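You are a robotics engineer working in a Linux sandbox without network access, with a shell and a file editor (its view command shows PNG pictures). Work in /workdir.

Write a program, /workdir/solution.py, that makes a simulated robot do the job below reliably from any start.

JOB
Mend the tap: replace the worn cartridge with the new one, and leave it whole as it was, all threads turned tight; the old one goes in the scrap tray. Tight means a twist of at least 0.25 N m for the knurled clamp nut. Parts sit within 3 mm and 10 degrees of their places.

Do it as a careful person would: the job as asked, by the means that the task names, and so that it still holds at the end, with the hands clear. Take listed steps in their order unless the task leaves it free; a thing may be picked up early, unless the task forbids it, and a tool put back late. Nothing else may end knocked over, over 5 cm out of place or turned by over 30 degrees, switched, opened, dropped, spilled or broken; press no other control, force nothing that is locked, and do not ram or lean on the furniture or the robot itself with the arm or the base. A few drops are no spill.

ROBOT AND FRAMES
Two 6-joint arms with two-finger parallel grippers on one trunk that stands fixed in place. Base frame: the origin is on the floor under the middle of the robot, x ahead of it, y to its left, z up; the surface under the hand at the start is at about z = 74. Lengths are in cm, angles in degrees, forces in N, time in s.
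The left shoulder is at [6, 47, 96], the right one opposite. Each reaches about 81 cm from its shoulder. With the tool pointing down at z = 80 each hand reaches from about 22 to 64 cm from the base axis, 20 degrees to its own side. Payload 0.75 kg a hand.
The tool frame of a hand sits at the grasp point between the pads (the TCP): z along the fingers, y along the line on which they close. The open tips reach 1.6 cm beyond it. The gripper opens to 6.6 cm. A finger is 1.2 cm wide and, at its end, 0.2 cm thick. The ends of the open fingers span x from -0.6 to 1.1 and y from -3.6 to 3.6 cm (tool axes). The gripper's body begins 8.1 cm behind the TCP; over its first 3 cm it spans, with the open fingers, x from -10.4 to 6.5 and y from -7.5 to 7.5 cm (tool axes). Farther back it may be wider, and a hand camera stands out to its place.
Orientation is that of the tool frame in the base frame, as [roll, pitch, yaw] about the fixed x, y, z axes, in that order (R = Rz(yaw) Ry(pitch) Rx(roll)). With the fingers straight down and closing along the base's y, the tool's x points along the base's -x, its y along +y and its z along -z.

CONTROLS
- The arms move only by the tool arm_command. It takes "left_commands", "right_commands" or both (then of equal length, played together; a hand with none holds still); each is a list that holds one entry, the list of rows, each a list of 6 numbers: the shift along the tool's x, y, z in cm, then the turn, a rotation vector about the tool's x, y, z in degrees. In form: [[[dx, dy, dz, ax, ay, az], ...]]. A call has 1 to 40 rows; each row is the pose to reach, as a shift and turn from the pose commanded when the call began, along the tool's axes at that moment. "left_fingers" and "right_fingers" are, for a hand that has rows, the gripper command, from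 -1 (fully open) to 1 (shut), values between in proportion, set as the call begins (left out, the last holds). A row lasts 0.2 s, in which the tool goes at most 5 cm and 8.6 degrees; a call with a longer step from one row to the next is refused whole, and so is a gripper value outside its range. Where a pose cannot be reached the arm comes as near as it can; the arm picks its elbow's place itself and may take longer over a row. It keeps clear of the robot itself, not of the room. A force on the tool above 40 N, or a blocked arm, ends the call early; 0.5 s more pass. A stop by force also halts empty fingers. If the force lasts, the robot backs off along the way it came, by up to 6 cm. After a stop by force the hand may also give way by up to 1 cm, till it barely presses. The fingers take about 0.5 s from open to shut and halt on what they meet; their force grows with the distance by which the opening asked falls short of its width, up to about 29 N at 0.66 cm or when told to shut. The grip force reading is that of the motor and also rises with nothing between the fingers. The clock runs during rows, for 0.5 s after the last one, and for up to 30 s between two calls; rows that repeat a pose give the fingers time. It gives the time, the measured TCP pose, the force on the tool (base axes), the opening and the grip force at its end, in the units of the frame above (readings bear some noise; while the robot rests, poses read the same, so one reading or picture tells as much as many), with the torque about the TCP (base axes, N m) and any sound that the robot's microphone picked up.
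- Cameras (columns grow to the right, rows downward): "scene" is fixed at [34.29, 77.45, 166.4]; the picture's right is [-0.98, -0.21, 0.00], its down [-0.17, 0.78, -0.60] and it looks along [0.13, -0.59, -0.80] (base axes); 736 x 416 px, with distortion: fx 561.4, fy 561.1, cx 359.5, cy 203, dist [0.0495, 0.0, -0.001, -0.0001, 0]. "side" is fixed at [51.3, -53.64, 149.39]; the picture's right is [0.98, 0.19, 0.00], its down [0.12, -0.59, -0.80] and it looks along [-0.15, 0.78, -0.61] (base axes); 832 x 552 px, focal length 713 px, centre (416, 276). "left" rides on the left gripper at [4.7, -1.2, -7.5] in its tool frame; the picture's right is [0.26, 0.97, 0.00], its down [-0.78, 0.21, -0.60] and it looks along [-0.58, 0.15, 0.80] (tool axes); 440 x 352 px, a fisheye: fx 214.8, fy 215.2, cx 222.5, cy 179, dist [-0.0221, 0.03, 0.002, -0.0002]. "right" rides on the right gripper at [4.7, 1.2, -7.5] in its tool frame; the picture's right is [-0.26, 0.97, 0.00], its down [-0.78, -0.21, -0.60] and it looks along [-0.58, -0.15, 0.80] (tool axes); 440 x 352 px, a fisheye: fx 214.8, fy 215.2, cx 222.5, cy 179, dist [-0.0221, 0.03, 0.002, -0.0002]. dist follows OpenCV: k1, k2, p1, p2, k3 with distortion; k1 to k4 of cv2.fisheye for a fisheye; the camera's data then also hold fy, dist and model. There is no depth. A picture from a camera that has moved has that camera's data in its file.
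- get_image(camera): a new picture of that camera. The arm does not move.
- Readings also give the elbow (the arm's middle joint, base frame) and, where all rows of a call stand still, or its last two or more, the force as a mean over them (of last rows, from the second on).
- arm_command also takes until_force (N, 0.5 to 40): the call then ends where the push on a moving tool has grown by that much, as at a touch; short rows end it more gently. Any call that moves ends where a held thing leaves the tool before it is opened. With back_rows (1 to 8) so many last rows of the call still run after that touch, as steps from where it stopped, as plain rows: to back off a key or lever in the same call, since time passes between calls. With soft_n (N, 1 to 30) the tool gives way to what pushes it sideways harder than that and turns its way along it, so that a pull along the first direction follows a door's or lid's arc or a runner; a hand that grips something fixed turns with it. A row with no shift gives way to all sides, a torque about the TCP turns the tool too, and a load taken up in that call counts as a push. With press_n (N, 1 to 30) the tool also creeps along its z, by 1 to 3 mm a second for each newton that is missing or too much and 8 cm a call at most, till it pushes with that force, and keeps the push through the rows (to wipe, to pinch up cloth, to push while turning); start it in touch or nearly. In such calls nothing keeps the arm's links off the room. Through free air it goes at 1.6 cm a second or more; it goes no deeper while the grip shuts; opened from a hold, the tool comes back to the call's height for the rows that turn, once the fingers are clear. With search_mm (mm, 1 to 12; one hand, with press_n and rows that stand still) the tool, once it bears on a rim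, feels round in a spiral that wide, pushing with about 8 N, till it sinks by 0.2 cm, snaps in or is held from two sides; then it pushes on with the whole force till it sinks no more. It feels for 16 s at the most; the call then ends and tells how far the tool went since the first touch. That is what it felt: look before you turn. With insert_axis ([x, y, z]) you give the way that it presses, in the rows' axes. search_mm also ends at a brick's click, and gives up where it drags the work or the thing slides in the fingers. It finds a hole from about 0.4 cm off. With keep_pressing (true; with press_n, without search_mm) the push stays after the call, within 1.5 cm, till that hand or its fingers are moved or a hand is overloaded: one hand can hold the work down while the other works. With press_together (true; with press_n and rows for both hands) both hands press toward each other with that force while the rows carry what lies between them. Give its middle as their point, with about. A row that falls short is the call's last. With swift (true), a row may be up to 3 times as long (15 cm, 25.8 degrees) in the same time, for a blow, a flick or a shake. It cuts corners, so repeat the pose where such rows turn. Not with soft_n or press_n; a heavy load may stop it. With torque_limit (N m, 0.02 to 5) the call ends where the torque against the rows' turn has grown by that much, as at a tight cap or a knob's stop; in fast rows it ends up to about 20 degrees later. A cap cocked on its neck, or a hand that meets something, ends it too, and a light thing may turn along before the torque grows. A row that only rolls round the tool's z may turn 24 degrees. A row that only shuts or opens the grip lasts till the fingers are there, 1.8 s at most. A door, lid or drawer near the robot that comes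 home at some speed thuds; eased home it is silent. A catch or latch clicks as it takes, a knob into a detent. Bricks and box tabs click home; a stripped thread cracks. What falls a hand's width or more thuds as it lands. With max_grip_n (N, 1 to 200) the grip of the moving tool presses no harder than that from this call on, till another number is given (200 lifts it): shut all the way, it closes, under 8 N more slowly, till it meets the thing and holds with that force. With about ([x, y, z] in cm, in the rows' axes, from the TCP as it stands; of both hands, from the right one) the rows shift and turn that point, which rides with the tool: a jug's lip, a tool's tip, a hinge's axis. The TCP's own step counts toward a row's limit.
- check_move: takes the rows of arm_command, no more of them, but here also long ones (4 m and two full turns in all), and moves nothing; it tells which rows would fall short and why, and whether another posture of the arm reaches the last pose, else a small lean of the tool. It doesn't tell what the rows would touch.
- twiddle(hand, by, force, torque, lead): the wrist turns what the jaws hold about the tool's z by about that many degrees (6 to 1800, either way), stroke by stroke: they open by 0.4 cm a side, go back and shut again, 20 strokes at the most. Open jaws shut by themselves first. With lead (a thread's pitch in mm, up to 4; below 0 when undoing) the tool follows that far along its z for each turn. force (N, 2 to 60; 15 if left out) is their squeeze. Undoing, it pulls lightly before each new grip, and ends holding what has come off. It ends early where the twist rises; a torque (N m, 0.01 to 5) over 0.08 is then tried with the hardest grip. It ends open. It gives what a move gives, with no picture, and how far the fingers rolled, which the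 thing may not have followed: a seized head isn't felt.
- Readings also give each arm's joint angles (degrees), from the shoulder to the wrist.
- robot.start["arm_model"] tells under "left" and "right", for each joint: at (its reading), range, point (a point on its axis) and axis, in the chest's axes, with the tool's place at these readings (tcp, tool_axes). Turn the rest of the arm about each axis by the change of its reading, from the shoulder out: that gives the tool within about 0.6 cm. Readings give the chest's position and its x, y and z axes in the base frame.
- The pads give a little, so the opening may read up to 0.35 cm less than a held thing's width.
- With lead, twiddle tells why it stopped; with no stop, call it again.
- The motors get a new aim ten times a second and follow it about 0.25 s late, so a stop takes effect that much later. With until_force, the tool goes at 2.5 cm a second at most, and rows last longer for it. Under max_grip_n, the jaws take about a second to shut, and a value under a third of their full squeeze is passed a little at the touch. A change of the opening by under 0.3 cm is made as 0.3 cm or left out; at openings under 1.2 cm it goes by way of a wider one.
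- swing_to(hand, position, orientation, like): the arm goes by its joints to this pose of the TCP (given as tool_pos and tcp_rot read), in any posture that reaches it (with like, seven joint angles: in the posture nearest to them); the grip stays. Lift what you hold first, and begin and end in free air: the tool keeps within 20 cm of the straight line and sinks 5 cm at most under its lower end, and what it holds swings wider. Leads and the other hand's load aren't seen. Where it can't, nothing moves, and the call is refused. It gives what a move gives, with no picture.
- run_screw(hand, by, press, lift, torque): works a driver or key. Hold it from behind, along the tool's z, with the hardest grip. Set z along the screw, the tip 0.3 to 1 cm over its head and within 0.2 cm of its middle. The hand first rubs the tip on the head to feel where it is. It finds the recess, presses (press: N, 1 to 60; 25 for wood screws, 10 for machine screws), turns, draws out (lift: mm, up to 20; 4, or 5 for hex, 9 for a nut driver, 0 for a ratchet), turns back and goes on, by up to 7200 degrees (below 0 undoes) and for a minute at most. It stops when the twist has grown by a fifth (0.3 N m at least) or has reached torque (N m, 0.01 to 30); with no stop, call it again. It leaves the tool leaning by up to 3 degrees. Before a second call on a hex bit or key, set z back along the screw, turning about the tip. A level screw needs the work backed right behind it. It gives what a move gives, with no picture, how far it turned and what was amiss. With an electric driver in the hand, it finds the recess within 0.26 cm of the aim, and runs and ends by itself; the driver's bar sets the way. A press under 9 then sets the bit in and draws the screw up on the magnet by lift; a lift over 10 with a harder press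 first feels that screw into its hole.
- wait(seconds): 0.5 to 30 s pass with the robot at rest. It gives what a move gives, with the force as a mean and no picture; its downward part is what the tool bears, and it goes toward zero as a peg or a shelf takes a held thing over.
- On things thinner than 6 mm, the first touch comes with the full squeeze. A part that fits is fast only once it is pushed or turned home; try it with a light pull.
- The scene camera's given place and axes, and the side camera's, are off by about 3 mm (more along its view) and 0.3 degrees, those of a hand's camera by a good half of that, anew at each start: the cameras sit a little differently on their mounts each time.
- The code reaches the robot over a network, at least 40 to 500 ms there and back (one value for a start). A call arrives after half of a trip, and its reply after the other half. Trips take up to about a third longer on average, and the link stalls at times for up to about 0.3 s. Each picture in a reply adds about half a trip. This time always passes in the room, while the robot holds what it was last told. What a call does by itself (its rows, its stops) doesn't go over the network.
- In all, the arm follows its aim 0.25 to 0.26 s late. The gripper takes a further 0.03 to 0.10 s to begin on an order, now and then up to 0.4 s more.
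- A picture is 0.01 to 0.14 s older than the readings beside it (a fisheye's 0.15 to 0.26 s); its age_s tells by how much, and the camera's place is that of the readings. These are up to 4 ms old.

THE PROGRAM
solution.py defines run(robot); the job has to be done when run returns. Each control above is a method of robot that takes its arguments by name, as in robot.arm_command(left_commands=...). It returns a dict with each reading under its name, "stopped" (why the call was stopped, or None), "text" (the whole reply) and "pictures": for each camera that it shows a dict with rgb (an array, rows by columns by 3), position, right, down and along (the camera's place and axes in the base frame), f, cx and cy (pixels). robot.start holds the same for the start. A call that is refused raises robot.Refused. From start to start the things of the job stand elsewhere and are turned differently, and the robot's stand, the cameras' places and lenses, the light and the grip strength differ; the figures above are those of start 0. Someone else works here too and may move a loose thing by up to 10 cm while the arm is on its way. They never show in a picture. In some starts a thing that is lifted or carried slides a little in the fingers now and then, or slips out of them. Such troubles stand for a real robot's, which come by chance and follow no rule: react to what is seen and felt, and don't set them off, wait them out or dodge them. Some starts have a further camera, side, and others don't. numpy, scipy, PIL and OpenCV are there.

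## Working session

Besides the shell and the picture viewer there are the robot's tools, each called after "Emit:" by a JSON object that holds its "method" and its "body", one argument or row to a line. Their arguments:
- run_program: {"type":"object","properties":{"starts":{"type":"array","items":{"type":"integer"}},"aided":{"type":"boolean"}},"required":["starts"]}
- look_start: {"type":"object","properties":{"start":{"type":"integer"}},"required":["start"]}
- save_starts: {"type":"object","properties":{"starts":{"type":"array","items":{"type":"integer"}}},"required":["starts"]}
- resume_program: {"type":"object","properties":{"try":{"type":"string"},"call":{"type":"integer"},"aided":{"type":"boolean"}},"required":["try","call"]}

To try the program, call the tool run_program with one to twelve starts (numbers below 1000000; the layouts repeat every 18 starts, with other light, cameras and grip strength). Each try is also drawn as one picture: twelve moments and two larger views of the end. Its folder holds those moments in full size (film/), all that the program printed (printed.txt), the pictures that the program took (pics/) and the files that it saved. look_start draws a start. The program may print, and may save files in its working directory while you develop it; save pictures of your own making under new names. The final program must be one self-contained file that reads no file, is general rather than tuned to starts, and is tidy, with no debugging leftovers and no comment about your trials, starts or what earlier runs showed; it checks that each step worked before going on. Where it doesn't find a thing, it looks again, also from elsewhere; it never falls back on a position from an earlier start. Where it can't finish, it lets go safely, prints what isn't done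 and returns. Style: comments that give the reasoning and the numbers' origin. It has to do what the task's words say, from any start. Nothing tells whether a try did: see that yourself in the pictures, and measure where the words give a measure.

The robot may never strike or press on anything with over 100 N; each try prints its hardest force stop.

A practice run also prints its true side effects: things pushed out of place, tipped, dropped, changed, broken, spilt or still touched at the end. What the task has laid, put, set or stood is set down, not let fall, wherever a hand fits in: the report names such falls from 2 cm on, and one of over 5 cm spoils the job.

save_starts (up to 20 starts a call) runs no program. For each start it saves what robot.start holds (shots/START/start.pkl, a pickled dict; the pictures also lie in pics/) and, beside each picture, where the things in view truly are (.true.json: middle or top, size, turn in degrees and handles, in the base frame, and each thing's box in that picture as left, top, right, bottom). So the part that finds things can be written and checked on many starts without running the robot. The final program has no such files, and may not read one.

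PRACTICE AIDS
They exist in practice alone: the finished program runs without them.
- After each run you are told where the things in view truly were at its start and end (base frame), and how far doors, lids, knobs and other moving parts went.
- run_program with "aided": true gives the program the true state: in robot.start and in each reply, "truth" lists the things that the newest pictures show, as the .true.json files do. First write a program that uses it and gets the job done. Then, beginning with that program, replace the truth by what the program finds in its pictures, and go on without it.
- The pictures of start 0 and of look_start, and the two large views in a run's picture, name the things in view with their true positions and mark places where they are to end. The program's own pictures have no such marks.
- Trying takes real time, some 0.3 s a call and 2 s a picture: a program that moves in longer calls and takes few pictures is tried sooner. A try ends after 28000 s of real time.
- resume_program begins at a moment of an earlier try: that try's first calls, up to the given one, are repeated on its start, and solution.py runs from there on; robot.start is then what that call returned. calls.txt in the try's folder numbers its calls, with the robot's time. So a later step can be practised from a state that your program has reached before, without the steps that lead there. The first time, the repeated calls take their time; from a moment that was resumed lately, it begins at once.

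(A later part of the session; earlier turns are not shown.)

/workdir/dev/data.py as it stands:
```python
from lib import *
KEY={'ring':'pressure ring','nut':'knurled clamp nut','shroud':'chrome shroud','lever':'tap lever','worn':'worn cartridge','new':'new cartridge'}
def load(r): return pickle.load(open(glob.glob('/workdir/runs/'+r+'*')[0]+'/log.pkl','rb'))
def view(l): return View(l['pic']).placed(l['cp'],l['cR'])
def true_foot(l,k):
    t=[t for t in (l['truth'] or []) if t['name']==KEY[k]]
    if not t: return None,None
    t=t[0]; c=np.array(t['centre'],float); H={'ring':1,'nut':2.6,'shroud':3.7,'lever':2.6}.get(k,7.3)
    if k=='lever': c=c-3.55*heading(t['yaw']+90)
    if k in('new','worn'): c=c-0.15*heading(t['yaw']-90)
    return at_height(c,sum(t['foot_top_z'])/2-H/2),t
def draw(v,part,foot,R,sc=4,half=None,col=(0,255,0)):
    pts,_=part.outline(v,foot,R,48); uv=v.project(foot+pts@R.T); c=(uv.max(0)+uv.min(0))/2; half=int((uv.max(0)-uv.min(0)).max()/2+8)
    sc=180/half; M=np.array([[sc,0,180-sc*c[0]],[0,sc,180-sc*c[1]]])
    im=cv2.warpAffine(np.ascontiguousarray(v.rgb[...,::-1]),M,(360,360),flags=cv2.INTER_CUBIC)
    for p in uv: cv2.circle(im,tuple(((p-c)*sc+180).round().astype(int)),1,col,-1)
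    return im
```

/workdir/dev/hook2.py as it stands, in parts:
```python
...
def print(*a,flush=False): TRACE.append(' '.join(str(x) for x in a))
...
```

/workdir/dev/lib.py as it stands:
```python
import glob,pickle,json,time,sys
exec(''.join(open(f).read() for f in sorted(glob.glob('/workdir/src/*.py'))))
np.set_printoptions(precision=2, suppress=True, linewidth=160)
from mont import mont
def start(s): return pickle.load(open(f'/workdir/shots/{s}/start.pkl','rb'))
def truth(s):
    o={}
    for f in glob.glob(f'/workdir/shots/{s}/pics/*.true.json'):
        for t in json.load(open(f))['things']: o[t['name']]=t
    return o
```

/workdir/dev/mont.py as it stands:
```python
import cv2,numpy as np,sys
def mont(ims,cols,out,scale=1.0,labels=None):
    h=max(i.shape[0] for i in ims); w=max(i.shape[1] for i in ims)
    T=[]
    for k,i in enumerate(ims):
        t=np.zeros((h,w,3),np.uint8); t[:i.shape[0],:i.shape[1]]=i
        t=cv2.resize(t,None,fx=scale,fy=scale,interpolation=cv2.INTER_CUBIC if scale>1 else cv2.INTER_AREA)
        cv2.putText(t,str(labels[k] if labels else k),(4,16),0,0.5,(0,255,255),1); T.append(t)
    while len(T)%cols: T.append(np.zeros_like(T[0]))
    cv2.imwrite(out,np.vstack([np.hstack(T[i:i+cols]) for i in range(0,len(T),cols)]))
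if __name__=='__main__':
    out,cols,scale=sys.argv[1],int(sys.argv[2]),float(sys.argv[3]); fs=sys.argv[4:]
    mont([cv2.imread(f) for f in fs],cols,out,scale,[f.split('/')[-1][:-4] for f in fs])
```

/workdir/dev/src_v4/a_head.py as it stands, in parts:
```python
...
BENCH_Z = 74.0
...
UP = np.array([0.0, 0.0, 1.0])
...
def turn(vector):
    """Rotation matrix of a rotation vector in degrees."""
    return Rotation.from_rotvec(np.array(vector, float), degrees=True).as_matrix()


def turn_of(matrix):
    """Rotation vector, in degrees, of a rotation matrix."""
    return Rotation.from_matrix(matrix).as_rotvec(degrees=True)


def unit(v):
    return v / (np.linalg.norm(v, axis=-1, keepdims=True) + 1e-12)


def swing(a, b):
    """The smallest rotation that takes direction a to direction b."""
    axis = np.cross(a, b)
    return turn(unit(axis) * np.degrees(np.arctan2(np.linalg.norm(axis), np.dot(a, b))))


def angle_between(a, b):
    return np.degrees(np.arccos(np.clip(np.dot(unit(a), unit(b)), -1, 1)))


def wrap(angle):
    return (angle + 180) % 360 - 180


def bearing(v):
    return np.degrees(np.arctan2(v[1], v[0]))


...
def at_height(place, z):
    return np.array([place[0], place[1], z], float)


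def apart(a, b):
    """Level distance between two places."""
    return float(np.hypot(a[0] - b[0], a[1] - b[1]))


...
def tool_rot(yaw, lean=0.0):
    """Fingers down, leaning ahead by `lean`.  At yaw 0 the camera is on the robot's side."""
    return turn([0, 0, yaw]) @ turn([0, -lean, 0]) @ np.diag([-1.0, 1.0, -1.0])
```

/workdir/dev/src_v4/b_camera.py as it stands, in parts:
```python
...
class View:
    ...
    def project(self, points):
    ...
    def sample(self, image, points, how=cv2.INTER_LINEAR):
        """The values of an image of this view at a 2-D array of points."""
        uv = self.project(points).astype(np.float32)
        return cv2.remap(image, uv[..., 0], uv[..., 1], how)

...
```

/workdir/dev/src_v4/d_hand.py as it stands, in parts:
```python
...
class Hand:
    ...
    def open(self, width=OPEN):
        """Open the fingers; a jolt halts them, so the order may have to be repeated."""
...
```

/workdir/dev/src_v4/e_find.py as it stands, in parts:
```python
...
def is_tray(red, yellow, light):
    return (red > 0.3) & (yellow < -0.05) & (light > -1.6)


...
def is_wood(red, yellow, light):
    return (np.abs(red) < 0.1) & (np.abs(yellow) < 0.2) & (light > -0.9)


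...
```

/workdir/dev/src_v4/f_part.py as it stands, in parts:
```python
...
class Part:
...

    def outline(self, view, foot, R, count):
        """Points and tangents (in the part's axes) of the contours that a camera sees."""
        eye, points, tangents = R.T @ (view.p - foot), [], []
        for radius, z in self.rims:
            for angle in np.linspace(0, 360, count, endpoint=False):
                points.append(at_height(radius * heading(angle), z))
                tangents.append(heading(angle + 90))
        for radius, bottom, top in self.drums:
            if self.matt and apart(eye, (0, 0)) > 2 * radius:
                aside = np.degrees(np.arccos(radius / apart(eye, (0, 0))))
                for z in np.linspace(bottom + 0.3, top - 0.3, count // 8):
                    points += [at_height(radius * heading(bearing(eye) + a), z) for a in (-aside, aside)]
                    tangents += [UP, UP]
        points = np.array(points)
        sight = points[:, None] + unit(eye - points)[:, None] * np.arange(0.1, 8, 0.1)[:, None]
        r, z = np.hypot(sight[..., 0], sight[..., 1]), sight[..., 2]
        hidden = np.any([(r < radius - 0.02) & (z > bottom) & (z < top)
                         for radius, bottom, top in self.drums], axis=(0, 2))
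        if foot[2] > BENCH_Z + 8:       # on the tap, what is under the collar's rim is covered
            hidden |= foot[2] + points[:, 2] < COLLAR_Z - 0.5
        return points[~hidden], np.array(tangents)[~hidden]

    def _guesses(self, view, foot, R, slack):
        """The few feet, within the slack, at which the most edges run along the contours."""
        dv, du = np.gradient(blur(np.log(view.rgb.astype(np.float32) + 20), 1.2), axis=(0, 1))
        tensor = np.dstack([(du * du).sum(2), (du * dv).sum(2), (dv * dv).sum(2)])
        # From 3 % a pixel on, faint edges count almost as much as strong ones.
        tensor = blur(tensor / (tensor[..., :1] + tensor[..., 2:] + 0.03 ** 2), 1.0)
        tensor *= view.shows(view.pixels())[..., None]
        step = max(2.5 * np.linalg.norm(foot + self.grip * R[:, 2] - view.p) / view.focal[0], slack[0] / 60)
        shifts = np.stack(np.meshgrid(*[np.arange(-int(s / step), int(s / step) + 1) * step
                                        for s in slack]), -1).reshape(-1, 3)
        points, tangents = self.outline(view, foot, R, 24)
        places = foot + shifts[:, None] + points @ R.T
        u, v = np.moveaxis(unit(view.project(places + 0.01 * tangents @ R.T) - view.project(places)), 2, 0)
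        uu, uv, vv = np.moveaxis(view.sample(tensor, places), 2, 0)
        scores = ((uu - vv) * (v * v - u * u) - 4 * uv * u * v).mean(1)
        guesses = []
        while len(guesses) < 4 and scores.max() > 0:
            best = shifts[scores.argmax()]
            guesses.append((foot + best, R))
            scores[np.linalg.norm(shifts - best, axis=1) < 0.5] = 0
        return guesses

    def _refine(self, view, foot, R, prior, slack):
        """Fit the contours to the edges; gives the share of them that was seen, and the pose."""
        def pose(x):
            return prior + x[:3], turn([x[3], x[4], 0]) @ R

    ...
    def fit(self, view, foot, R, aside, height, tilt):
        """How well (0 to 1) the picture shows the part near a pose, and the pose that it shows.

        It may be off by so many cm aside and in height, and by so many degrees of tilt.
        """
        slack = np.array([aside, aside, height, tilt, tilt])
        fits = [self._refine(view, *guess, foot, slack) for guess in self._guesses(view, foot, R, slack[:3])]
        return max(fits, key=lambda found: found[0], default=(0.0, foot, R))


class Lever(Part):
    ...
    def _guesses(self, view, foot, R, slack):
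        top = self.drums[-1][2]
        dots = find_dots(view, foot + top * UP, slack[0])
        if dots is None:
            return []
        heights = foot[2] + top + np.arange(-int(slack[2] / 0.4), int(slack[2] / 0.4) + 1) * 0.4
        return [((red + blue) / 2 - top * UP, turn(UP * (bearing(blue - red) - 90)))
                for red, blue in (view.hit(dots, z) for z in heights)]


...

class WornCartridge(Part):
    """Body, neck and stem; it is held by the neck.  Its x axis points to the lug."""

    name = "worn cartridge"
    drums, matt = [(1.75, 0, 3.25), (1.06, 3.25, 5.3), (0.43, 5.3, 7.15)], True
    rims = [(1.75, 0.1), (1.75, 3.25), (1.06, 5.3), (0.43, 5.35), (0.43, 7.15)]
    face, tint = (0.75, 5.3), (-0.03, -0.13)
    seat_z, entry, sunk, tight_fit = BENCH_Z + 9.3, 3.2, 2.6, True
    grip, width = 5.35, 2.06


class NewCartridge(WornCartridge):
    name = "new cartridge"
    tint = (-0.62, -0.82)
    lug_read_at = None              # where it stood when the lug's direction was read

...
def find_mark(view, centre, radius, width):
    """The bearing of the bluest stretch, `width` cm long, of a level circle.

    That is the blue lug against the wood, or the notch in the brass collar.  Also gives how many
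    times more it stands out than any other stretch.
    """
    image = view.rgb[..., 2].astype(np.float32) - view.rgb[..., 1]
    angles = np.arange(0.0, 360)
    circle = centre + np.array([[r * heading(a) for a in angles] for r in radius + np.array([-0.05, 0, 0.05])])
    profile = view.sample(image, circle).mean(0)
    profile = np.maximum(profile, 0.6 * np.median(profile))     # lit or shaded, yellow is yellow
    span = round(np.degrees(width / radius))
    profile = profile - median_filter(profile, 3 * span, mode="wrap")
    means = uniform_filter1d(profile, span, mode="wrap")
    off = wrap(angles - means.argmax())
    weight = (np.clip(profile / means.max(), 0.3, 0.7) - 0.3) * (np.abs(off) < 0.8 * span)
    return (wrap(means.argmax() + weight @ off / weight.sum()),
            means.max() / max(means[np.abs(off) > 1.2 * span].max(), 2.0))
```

```bash
cd /workdir/dev && cat > ik.py <<'EOF'
from lib import *
M=start(0)['arm_model']
def fk(side,q):
    m=M[side]; R=np.eye(3); t=np.zeros(3); pts=[]
    for a,p,q0,qq in zip(m['axis'],m['point'],m['at'],q):
        a=np.array(a); p=np.array(p); pts.append(R@p+t+[0,0,96])
        r=turn(a*(qq-q0)); t=t+R@(p-r@p); R=R@r
    return R@m['tcp']+t+[0,0,96],R@np.array(m['tool_axes']).T,pts
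def ik(side,q,p,R):
    def f(x):
        a,B,_=fk(side,x); return np.r_[a-p,turn_of(B@R.T)/5,(x-q)*1e-3]
    return least_squares(f,q).x
def path(side,q,p,R,n=20):
    p0,R0,_=fk(side,q); w=turn_of(R@R0.T); big=0; qs=[]
    for i in range(1,n+1):
        q2=ik(side,q,p0+(p-p0)*i/n,turn(w*i/n)@R0); big=max(big,np.abs(q2-q).max()); q=q2; qs.append(q)
    return q,big,np.min(qs,0),np.max(qs,0)
if __name__=='__main__':
  sh=np.array([6,47,96.])
  for place in ([36,8,76.5],[40,20,76.5],[44,40,76.5]):
    place=np.array(place); az=bearing(place-sh)
    for off in (40,-40,25,):
        print(place,'r %.0f'%apart(place,sh),'off',off)
        q=np.array(M['left']['at']); q,*_=path('left',q,at_height(place,96),tool_rot(az))
        w=wrap(off+180); q[6]=w
        for name,p,R in (('up',at_height(place,96),tool_rot(az+off+180)),('lean',at_height(place,96),tool_rot(az+off+180,-35)),('down',place,tool_rot(az+off+180,-35)),('rise',at_height(place,96),tool_rot(az+off+180,-35)),('roll',None,None),('lean55',at_height(place,96),tool_rot(az+off,55)),('stand',place+3*UP,tool_rot(az+off,55))):
            if p is None: q[6]+=off-w; print('  roll',q.round()); continue
            q,big,lo,hi=path('left',q,p,R); print('  ',name,q.round(),'step %.0f'%big,lo[4:].round(),hi[4:].round())
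EOF
python3 ik.py
```

```text
[36.   8.  76.5] r 49 off 40
   up [  52.   28.    0.   69.   -0.   83. -140.] step 0 [  -0.   83. -140.] [   0.   83. -140.]
   lean [  63.   14.    0.   97.  -35.   50. -111.] step 3 [ -35.   50. -139.] [  -1.   81. -111.]
   down [ 63.  37.   0. 106. -64.  29. -74.] step 2 [ -64.   29. -109.] [-36.  48. -74.]
   rise [  63.   14.    0.   97.  -35.   50. -111.] step 2 [ -62.   30. -111.] [-35.  50. -77.]
  roll [ 63.  14.   0.  97. -35.  50.  69.]
   lean55 [ 68.  14.   0. 109. -71.  46. 104.] step 2 [-71.  45.  71.] [-37.  49. 104.]
   stand [ 68.  36.   0. 112. -98.  43. 141.] step 2 [-98.  43. 106.] [-72.  45. 141.]
[36.   8.  76.5] r 49 off -40
   up [ 52.  28.   0.  69.   0.  83. 140.] step 0 [  0.  83. 140.] [  0.  83. 140.]
   lean [ 42.  14.   0.  97.  35.  50. 111.] step 3 [  1.  50. 111.] [ 35.  81. 139.]
   down [ 42.  37.   0. 106.  64.  29.  74.] step 2 [36. 29. 74.] [ 64.  48. 109.]
   rise [ 42.  14.   0.  97.  35.  50. 111.] step 2 [35. 30. 77.] [ 62.  50. 111.]
  roll [ 42.  14.   0.  97.  35.  50. -69.]
   lean55 [  36.   14.    0.  109.   71.   46. -104.] step 2 [  37.   45. -104.] [ 71.  49. -71.]
   stand [  36.   36.    0.  112.   98.   43. -141.] step 2 [  72.   43. -141.] [  98.   45. -106.]
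[36.   8.  76.5] r 49 off 25
   up [  52.   28.    0.   69.   -0.   83. -155.] step 0 [  -0.   83. -155.] [   0.   83. -155.]
   lean [  60.   11.    0.  102.  -29.   39. -130.] step 3 [ -29.   39. -155.] [  -1.   81. -130.]
   down [ 60.  34.   0. 111. -77.  18. -77.] step 4 [ -77.   18. -129.] [-30.  38. -77.]
   rise [  60.   11.    0.  102.  -29.   39. -130.] step 4 [ -73.   19. -130.] [-29.  39. -81.]
  roll [ 60.  11.   0. 102. -29.  39.  50.]
   lean55 [ 64.   9.   0. 116. -79.  30. 101.] step 3 [-79.  29.  52.] [-30.  38. 101.]
   stand [  64.   34.    0.  120. -124.   36.  153.] step 3 [-124.   29.  104.] [-82.  36. 153.]
[40.  20.  76.5] r 43 off 40
   up [  38.   17.    0.   87.   -0.   76. -140.] step 0 [  -0.   76. -140.] [   0.   76. -140.]
   lean [  50.    5.    0.  111.  -38.   48. -106.] step 3 [ -38.   48. -139.] [  -1.   75. -106.]
   down [ 50.  31.   0. 119. -77.  28. -58.] step 3 [ -77.   28. -105.] [-39.  46. -58.]
   rise [  50.    5.    0.  111.  -38.   48. -106.] step 3 [ -74.   28. -106.] [-38.  48. -61.]
  roll [ 50.   5.   0. 111. -38.  48.  74.]
   lean55 [ 57.   5.   0. 122. -73.  47. 110.] step 2 [-73.  45.  76.] [-39.  47. 110.]
   stand [  57.   31.    0.  125. -103.   46.  152.] step 2 [-103.   44.  112.] [-75.  46. 152.]
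[40.  20.  76.5] r 43 off -40
   up [ 38.  17.   0.  87.   0.  76. 140.] step 0 [  0.  76. 140.] [  0.  76. 140.]
   lean [ 26.   5.   0. 111.  38.  48. 106.] step 3 [  1.  48. 106.] [ 38.  75. 139.]
   down [ 26.  31.   0. 119.  77.  28.  58.] step 3 [39. 28. 58.] [ 77.  46. 104.]
   rise [ 26.   5.   0. 111.  38.  48. 106.] step 3 [38. 28. 61.] [ 74.  48. 106.]
  roll [ 26.   5.   0. 111.  38.  48. -74.]
   lean55 [  20.    5.    0.  122.   73.   47. -110.] step 2 [  39.   45. -110.] [ 73.  47. -76.]
   stand [  20.   31.    0.  125.  103.   46. -152.] step 2 [  75.   44. -152.] [ 103.   46. -112.]
[40.  20.  76.5] r 43 off 25
   up [  38.   17.    0.   87.   -0.   76. -155.] step 0 [  -0.   76. -155.] [   0.   76. -155.]
   lean [  47.    1.    0.  116.  -32.   37. -126.] step 3 [ -32.   37. -154.] [  -1.   74. -126.]
   down [ 47.  29.   0. 124. -99.  19. -52.] step 5 [ -99.   18. -124.] [-33.  36. -52.]
   rise [  47.    1.    0.  116.  -32.   37. -126.] step 5 [ -94.   18. -126.] [-32.  37. -57.]
  roll [ 47.   1.   0. 116. -32.  37.  54.]
   lean55 [ 52.  -0.   0. 128. -84.  31. 107.] step 3 [-84.  30.  56.] [-33.  36. 107.]
   stand [  52.   29.    0.  132. -129.   41.  162.] step 3 [-129.   31.  111.] [-87.  41. 162.]
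[44.  40.  76.5] r 39 off 40
   up [  10.    8.    0.   99.   -0.   73. -140.] step 0 [  -0.   73. -140.] [   0.   73. -140.]
   lean [  24.   -3.    0.  121.  -39.   47. -103.] step 3 [ -39.   47. -139.] [  -1.   71. -103.]
   down [ 24.  26.   0. 130. -87.  28. -45.] step 4 [ -87.   28. -101.] [-40.  46. -45.]
   rise [  24.   -3.    0.  121.  -39.   47. -103.] step 4 [ -84.   28. -103.] [-39.  47. -48.]
  roll [ 24.  -3.   0. 121. -39.  47.  77.]
   lean55 [ 32.  -2.   0. 131. -74.  49. 114.] step 2 [-74.  46.  79.] [-41.  49. 114.]
   stand [  32.   28.    0.  135. -106.   49.  160.] step 2 [-106.   46.  116.] [-76.  49. 160.]
[44.  40.  76.5] r 39 off -40
   up [ 10.   8.   0.  99.   0.  73. 140.] step 0 [  0.  73. 140.] [  0.  73. 140.]
   lean [ -3.  -3.   0. 121.  39.  47. 103.] step 3 [  1.  47. 103.] [ 39.  71. 139.]
   down [ -3.  26.   0. 130.  87.  28.  45.] step 4 [40. 28. 45.] [ 87.  46. 101.]
   rise [ -3.  -3.   0. 121.  39.  47. 103.] step 4 [39. 28. 48.] [ 84.  47. 103.]
  roll [ -3.  -3.   0. 121.  39.  47. -77.]
   lean55 [ -11.   -2.    0.  131.   74.   49. -114.] step 2 [  41.   46. -114.] [ 74.  49. -79.]
   stand [ -11.   28.    0.  135.  106.   49. -160.] step 2 [  76.   46. -160.] [ 106.   49. -116.]
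[44.  40.  76.5] r 39 off 25
   up [  10.    8.    0.   99.   -0.   73. -155.] step 0 [  -0.   73. -155.] [   0.   73. -155.]
   lean [  20.   -7.    0.  125.  -33.   37. -123.] step 3 [ -33.   37. -154.] [  -1.   71. -123.]
   down [  20.   24.    0.  134. -114.   21.  -35.] step 6 [-114.   19. -121.] [-35.  35. -35.]
   rise [  20.   -7.    0.  125.  -33.   37. -123.] step 6 [-109.   19. -123.] [-33.  37. -40.]
  roll [ 20.  -7.   0. 125. -33.  37.  57.]
   lean55 [ 27.  -8.   0. 138. -85.  33. 110.] step 3 [-85.  31.  59.] [-35.  36. 110.]
   stand [  27.   26.    0.  142. -132.   46.  169.] step 4 [-132.   33.  114.] [-88.  46. 169.]
```

```bash
cd /workdir && python3 - <<'EOF'
import re
p='src/f_part.py'; s=open(p).read()
s=s.replace('''        """The few feet, within the slack, at which the most edges run along the contours."""''','''        """The few poses, within the slack, at which the most edges run along the contours.

        They come as (score, foot, R).
        """''')
s=s.replace("            guesses.append((foot + best, R))","            guesses.append((scores.max(), foot + best, R))")
s=s.replace("return prior + x[:3], turn([x[3], x[4], 0]) @ R","return prior + x[:3], R @ turn([x[3], x[4], 0])")
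s=s.replace("fits = [self._refine(view, *guess, foot, slack) for guess in self._guesses(view, foot, R, slack[:3])]",
 "fits = [self._refine(view, *guess, foot, slack) for _, *guess in self._guesses(view, foot, R, slack[:3])]")
s=s.replace("return [((red + blue) / 2 - top * UP, turn(","return [(1, (red + blue) / 2 - top * UP, turn(")
s=s.replace('''class WornCartridge(Part):
    """Body, neck and stem; it is held by the neck.  Its x axis points to the lug."""

    name = "worn cartridge"
    drums''','''class Cartridge(Part):
    """Body, neck and stem; it is held by the neck.  Its x axis points to the lug."""

    drums''')
s=s.replace('''    face, tint = (0.75, 5.3), (-0.03, -0.13)
    seat_z, entry, sunk, tight_fit = BENCH_Z + 9.3, 3.2, 2.6, True
    grip, width = 5.35, 2.06


class NewCartridge(WornCartridge):
    name = "new cartridge"
    tint = (-0.62, -0.82)
''','''    face = (0.75, 5.3)
    seat_z, entry, sunk, tight_fit = BENCH_Z + 9.3, 3.2, 2.6, True
    grip, width = 5.55, 2.06
    LYING_Z = BENCH_Z + 1.75        # the height of its axis when it has fallen over

    def fit_lying(self, view, near, reach):
        """As fit, for a cartridge that lies on its side within `reach` of a place, any way round."""
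        guesses = []
        for axis in map(heading, range(0, 360, 15)):
            guesses += self._guesses(view, at_height(near - 3 * axis, self.LYING_Z), swing(UP, axis), (reach, reach, 0))
        fits = [self._refine(view, foot, R, foot, np.array([1, 1, 0.15, 8, 8]))
                for _, foot, R in sorted(guesses, key=lambda guess: -guess[0])[:8]]
        return max(fits, key=lambda found: found[0], default=(0.0, self.foot, self.R))


class WornCartridge(Cartridge):
    name, tint = "worn cartridge", (-0.03, -0.13)


class NewCartridge(Cartridge):
    name, tint = "new cartridge", (-0.62, -0.82)
''')
s=s.replace("max(means[np.abs(off) > 1.2 * span].max(), 2.0))","max(means[np.abs(off) > 1.2 * span].max(), 1.0))")
open(p,'w').write(s)
EOF
cd dev && cat > t30.py <<'EOF'
from data import *
L=load('028_start39'); ims=[]
new=NewCartridge(); new.foot=np.zeros(3)
for i,near in ((33,(37,6)),(34,(39.6,2.7)),(35,(30,2.4)),(39,(30,-4.6)),(40,(30,17)),(26,(60,6)),(29,(38,5)),(30,(38,5)),(31,(38,5)),(32,(38,5))):
    v=view(L[i]); t=time.time(); q,f,R=new.fit_lying(v,at_height(near,74),11); dt=time.time()-t
    q2,f2,R2=new.fit(v,at_height(near,74),np.eye(3),11,.15,1.5)
    print(i,'lying %.2f'%q,f+3.65*R[:,2],'head %.0f pitch %.1f'%(bearing(R[:,2]),angle_between(R[:,2],UP)),'%.1fs'%dt,'| up %.2f'%q2,f2)
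    ims.append(draw(v,new,f,R))
cv2.imwrite('../v/a.png',np.vstack([np.hstack(ims[:5]),np.hstack(ims[5:])]))
EOF
python3 t30.py
```

```text
33 lying 0.00 [36.2  -4.62 75.72] head -121 pitch 90.4 5.6s | up 0.00 [40.71 -5.14 74.  ]
34 lying 0.00 [29.02  0.33 75.73] head 151 pitch 90.2 2.6s | up 0.00 [41.32 -6.35 74.03]
35 lying 0.71 [26.76  1.32 75.68] head 169 pitch 91.1 2.6s | up 0.45 [25.7   3.99 74.  ]
39 lying 0.36 [27.73  3.7  75.86] head 163 pitch 88.2 2.6s | up 0.47 [25.32 -0.14 74.  ]
40 lying 0.00 [24.6  11.3  75.75] head -178 pitch 89.9 2.6s | up 0.00 [24.53 13.13 74.  ]
26 lying 0.00 [70.85 12.52 75.76] head 101 pitch 89.5 6.2s | up 0.83 [60.26  5.75 73.98]
29 lying 0.00 [36.35 -5.19 75.78] head -120 pitch 89.7 7.1s | up 0.76 [38.01  5.08 73.98]
30 lying 0.52 [40.79  3.42 75.65] head 150 pitch 91.5 6.2s | up 0.77 [37.92  5.17 73.99]
31 lying 0.00 [33.16 15.15 75.86] head 33 pitch 88.5 5.4s | up 0.65 [37.9   5.18 74.  ]
32 lying 0.00 [28.    1.73 75.76] head -75 pitch 89.6 7.2s | up 0.69 [37.84  5.29 74.  ]
```

View /workdir/v/a.png

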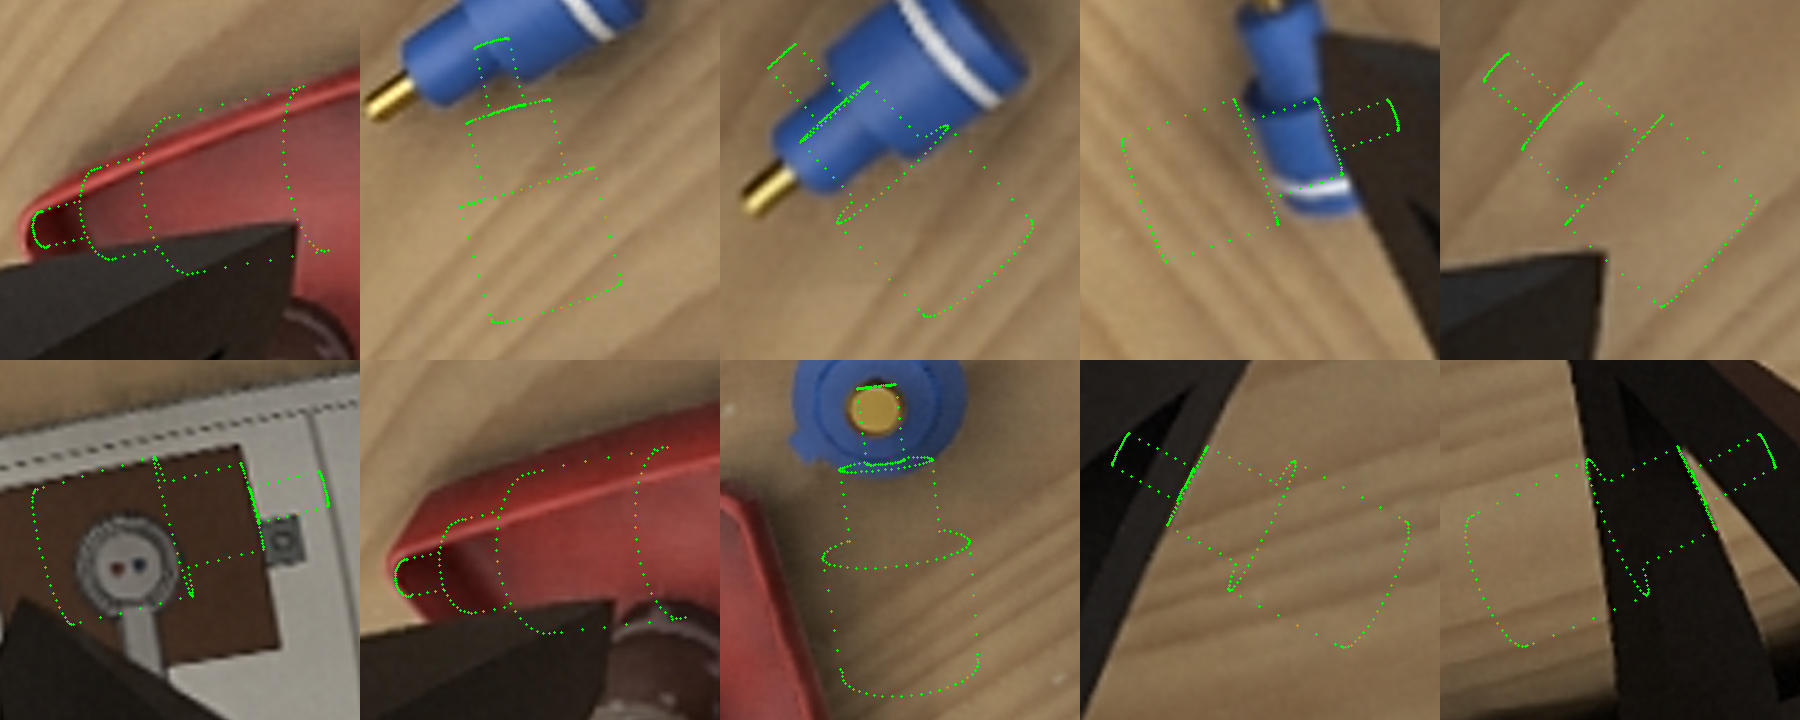

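```bash
cd /workdir/dev && cat > t31.py <<'EOF'
from data import *
ims=[]
for r in ('028_start39','028_start20','028_start30','028_start41','028_start44'):
    L=load(r); k=[l for l in L if l['tag'].startswith('set_down worn')]
    for l in (k[0],):
        v=view(l); f,t=true_foot(l,'worn'); T=v.tint()
        c=v.project(f+3*UP).astype(int); bg=is_wood(*np.moveaxis(T,2,0))|is_tray(*np.moveaxis(T,2,0))
        print(r,[v.sample(T,np.array([[f+z*UP+rr*unit(at_height(v.p-f,0))]]))[0,0] for z,rr in ((2,1.75),(3.25,1.4),(4.3,1.06))])
        ims.append(np.vstack([v.rgb[...,::-1],np.dstack([bg*255]*3).astype(np.uint8)]))
cv2.imwrite('../v/a.png',cv2.resize(np.hstack(ims),None,fx=.8,fy=.8))
EOF
python3 t31.py
```

```text
028_start39 [array([-0.01, -0.17, -0.63], dtype=float32), array([-0.06, -0.18, -0.54], dtype=float32), array([ 0.03, -0.14, -0.69], dtype=float32)]
028_start20 [array([-0.04, -0.18, -0.42], dtype=float32), array([-0.03, -0.19, -0.42], dtype=float32), array([ 0.01, -0.14, -0.41], dtype=float32)]
028_start30 [array([ 0.02, -0.04, -0.39], dtype=float32), array([ 0.04, -0.12, -0.85], dtype=float32), array([-0.05, -0.18, -0.49], dtype=float32)]
028_start41 [array([-0.07, -0.2 , -0.21], dtype=float32), array([-0.04, -0.2 , -0.38], dtype=float32), array([ 0.01, -0.16, -0.39], dtype=float32)]
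028_start44 [array([-0.  , -0.04, -0.06], dtype=float32), array([-0.  , -0.03, -0.1 ], dtype=float32), array([ 0.02, -0.04, -0.27], dtype=float32)]
```

View /workdir/v/a.png

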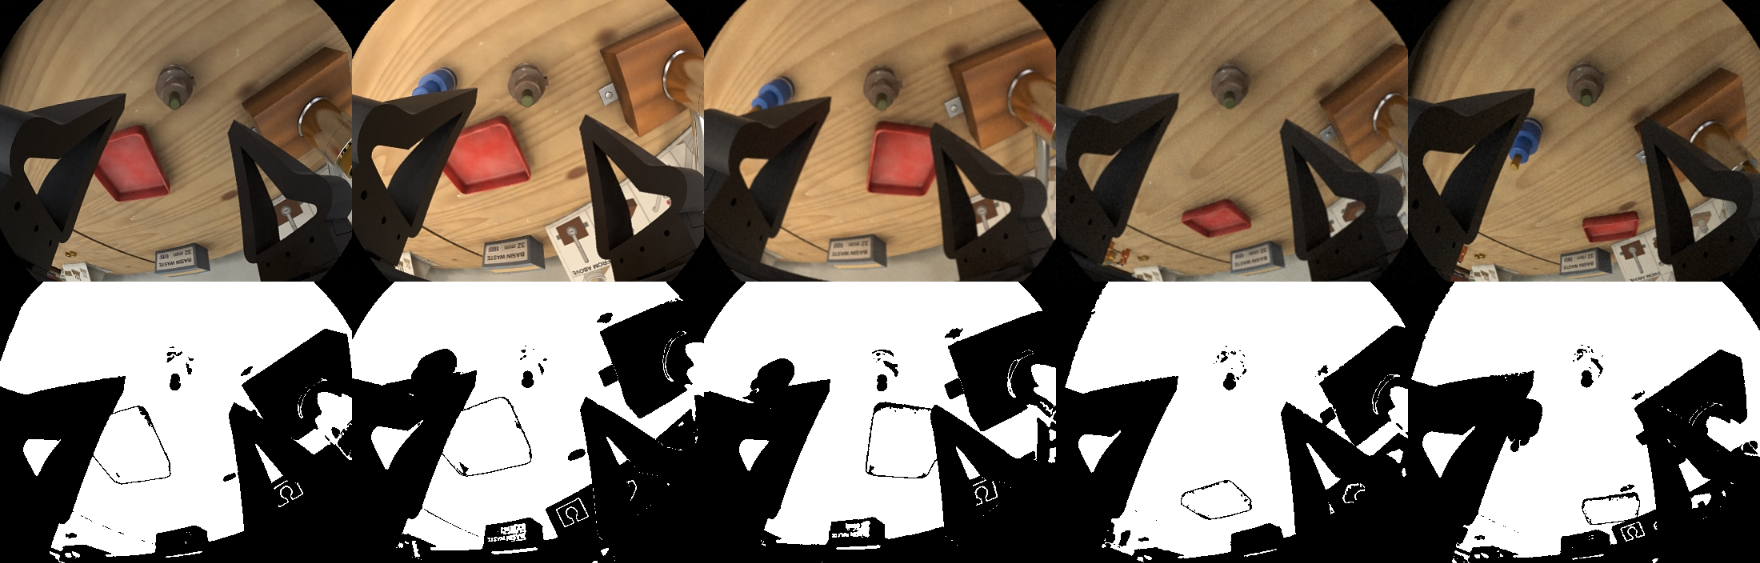

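```bash
cd /workdir && python3 - <<'EOF'
p='src/f_part.py'; s=open(p).read()
s=s.replace('''    def fit_lying(self''','''    def outline(self, view, foot, R, count):
        """Seen edge-on, the rims of a lying cartridge would outweigh its sides: space them evenly."""
        if R[2, 2] > 0.5:
            return super().outline(view, foot, R, count)
        points, tangents = super().outline(view, foot, R, 3 * count)
        cell = 12 / count * view.focal[0] / np.linalg.norm(foot - view.p)
        _, kept = np.unique(view.project(foot + points @ R.T) // cell, axis=0, return_index=True)
        return points[kept], tangents[kept]

    def fit_lying(self''')
open(p,'w').write(s)
EOF
cd dev && python3 t30.py
```

```text
33 lying 0.00 [36.53 -2.16 75.63] head 60 pitch 91.8 4.7s | up 0.00 [40.71 -5.14 74.  ]
34 lying 0.00 [39.59 -6.71 75.64] head -149 pitch 91.7 2.0s | up 0.00 [41.32 -6.35 74.03]
35 lying 0.75 [25.66  2.   75.88] head -104 pitch 88.1 2.0s | up 0.45 [25.7   3.99 74.  ]
39 lying 0.00 [39.93 -8.58 75.72] head 168 pitch 90.5 2.2s | up 0.47 [25.32 -0.14 74.  ]
40 lying 0.00 [35.13 27.42 75.74] head -46 pitch 90.1 2.0s | up 0.00 [24.53 13.13 74.  ]
26 lying 0.00 [71.09  9.12 75.72] head -90 pitch 90.6 4.6s | up 0.83 [60.26  5.75 73.98]
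29 lying 0.00 [36.43 -3.48 75.71] head 60 pitch 90.8 4.8s | up 0.76 [38.01  5.08 73.98]
30 lying 0.00 [36.55 -4.44 75.8 ] head 76 pitch 89.1 4.9s | up 0.77 [37.92  5.17 73.99]
31 lying 0.00 [39.26 -5.25 75.62] head 164 pitch 91.8 3.9s | up 0.65 [37.9   5.18 74.  ]
32 lying 0.00 [36.31 -3.58 75.89] head 165 pitch 87.7 5.1s | up 0.69 [37.84  5.29 74.  ]
```

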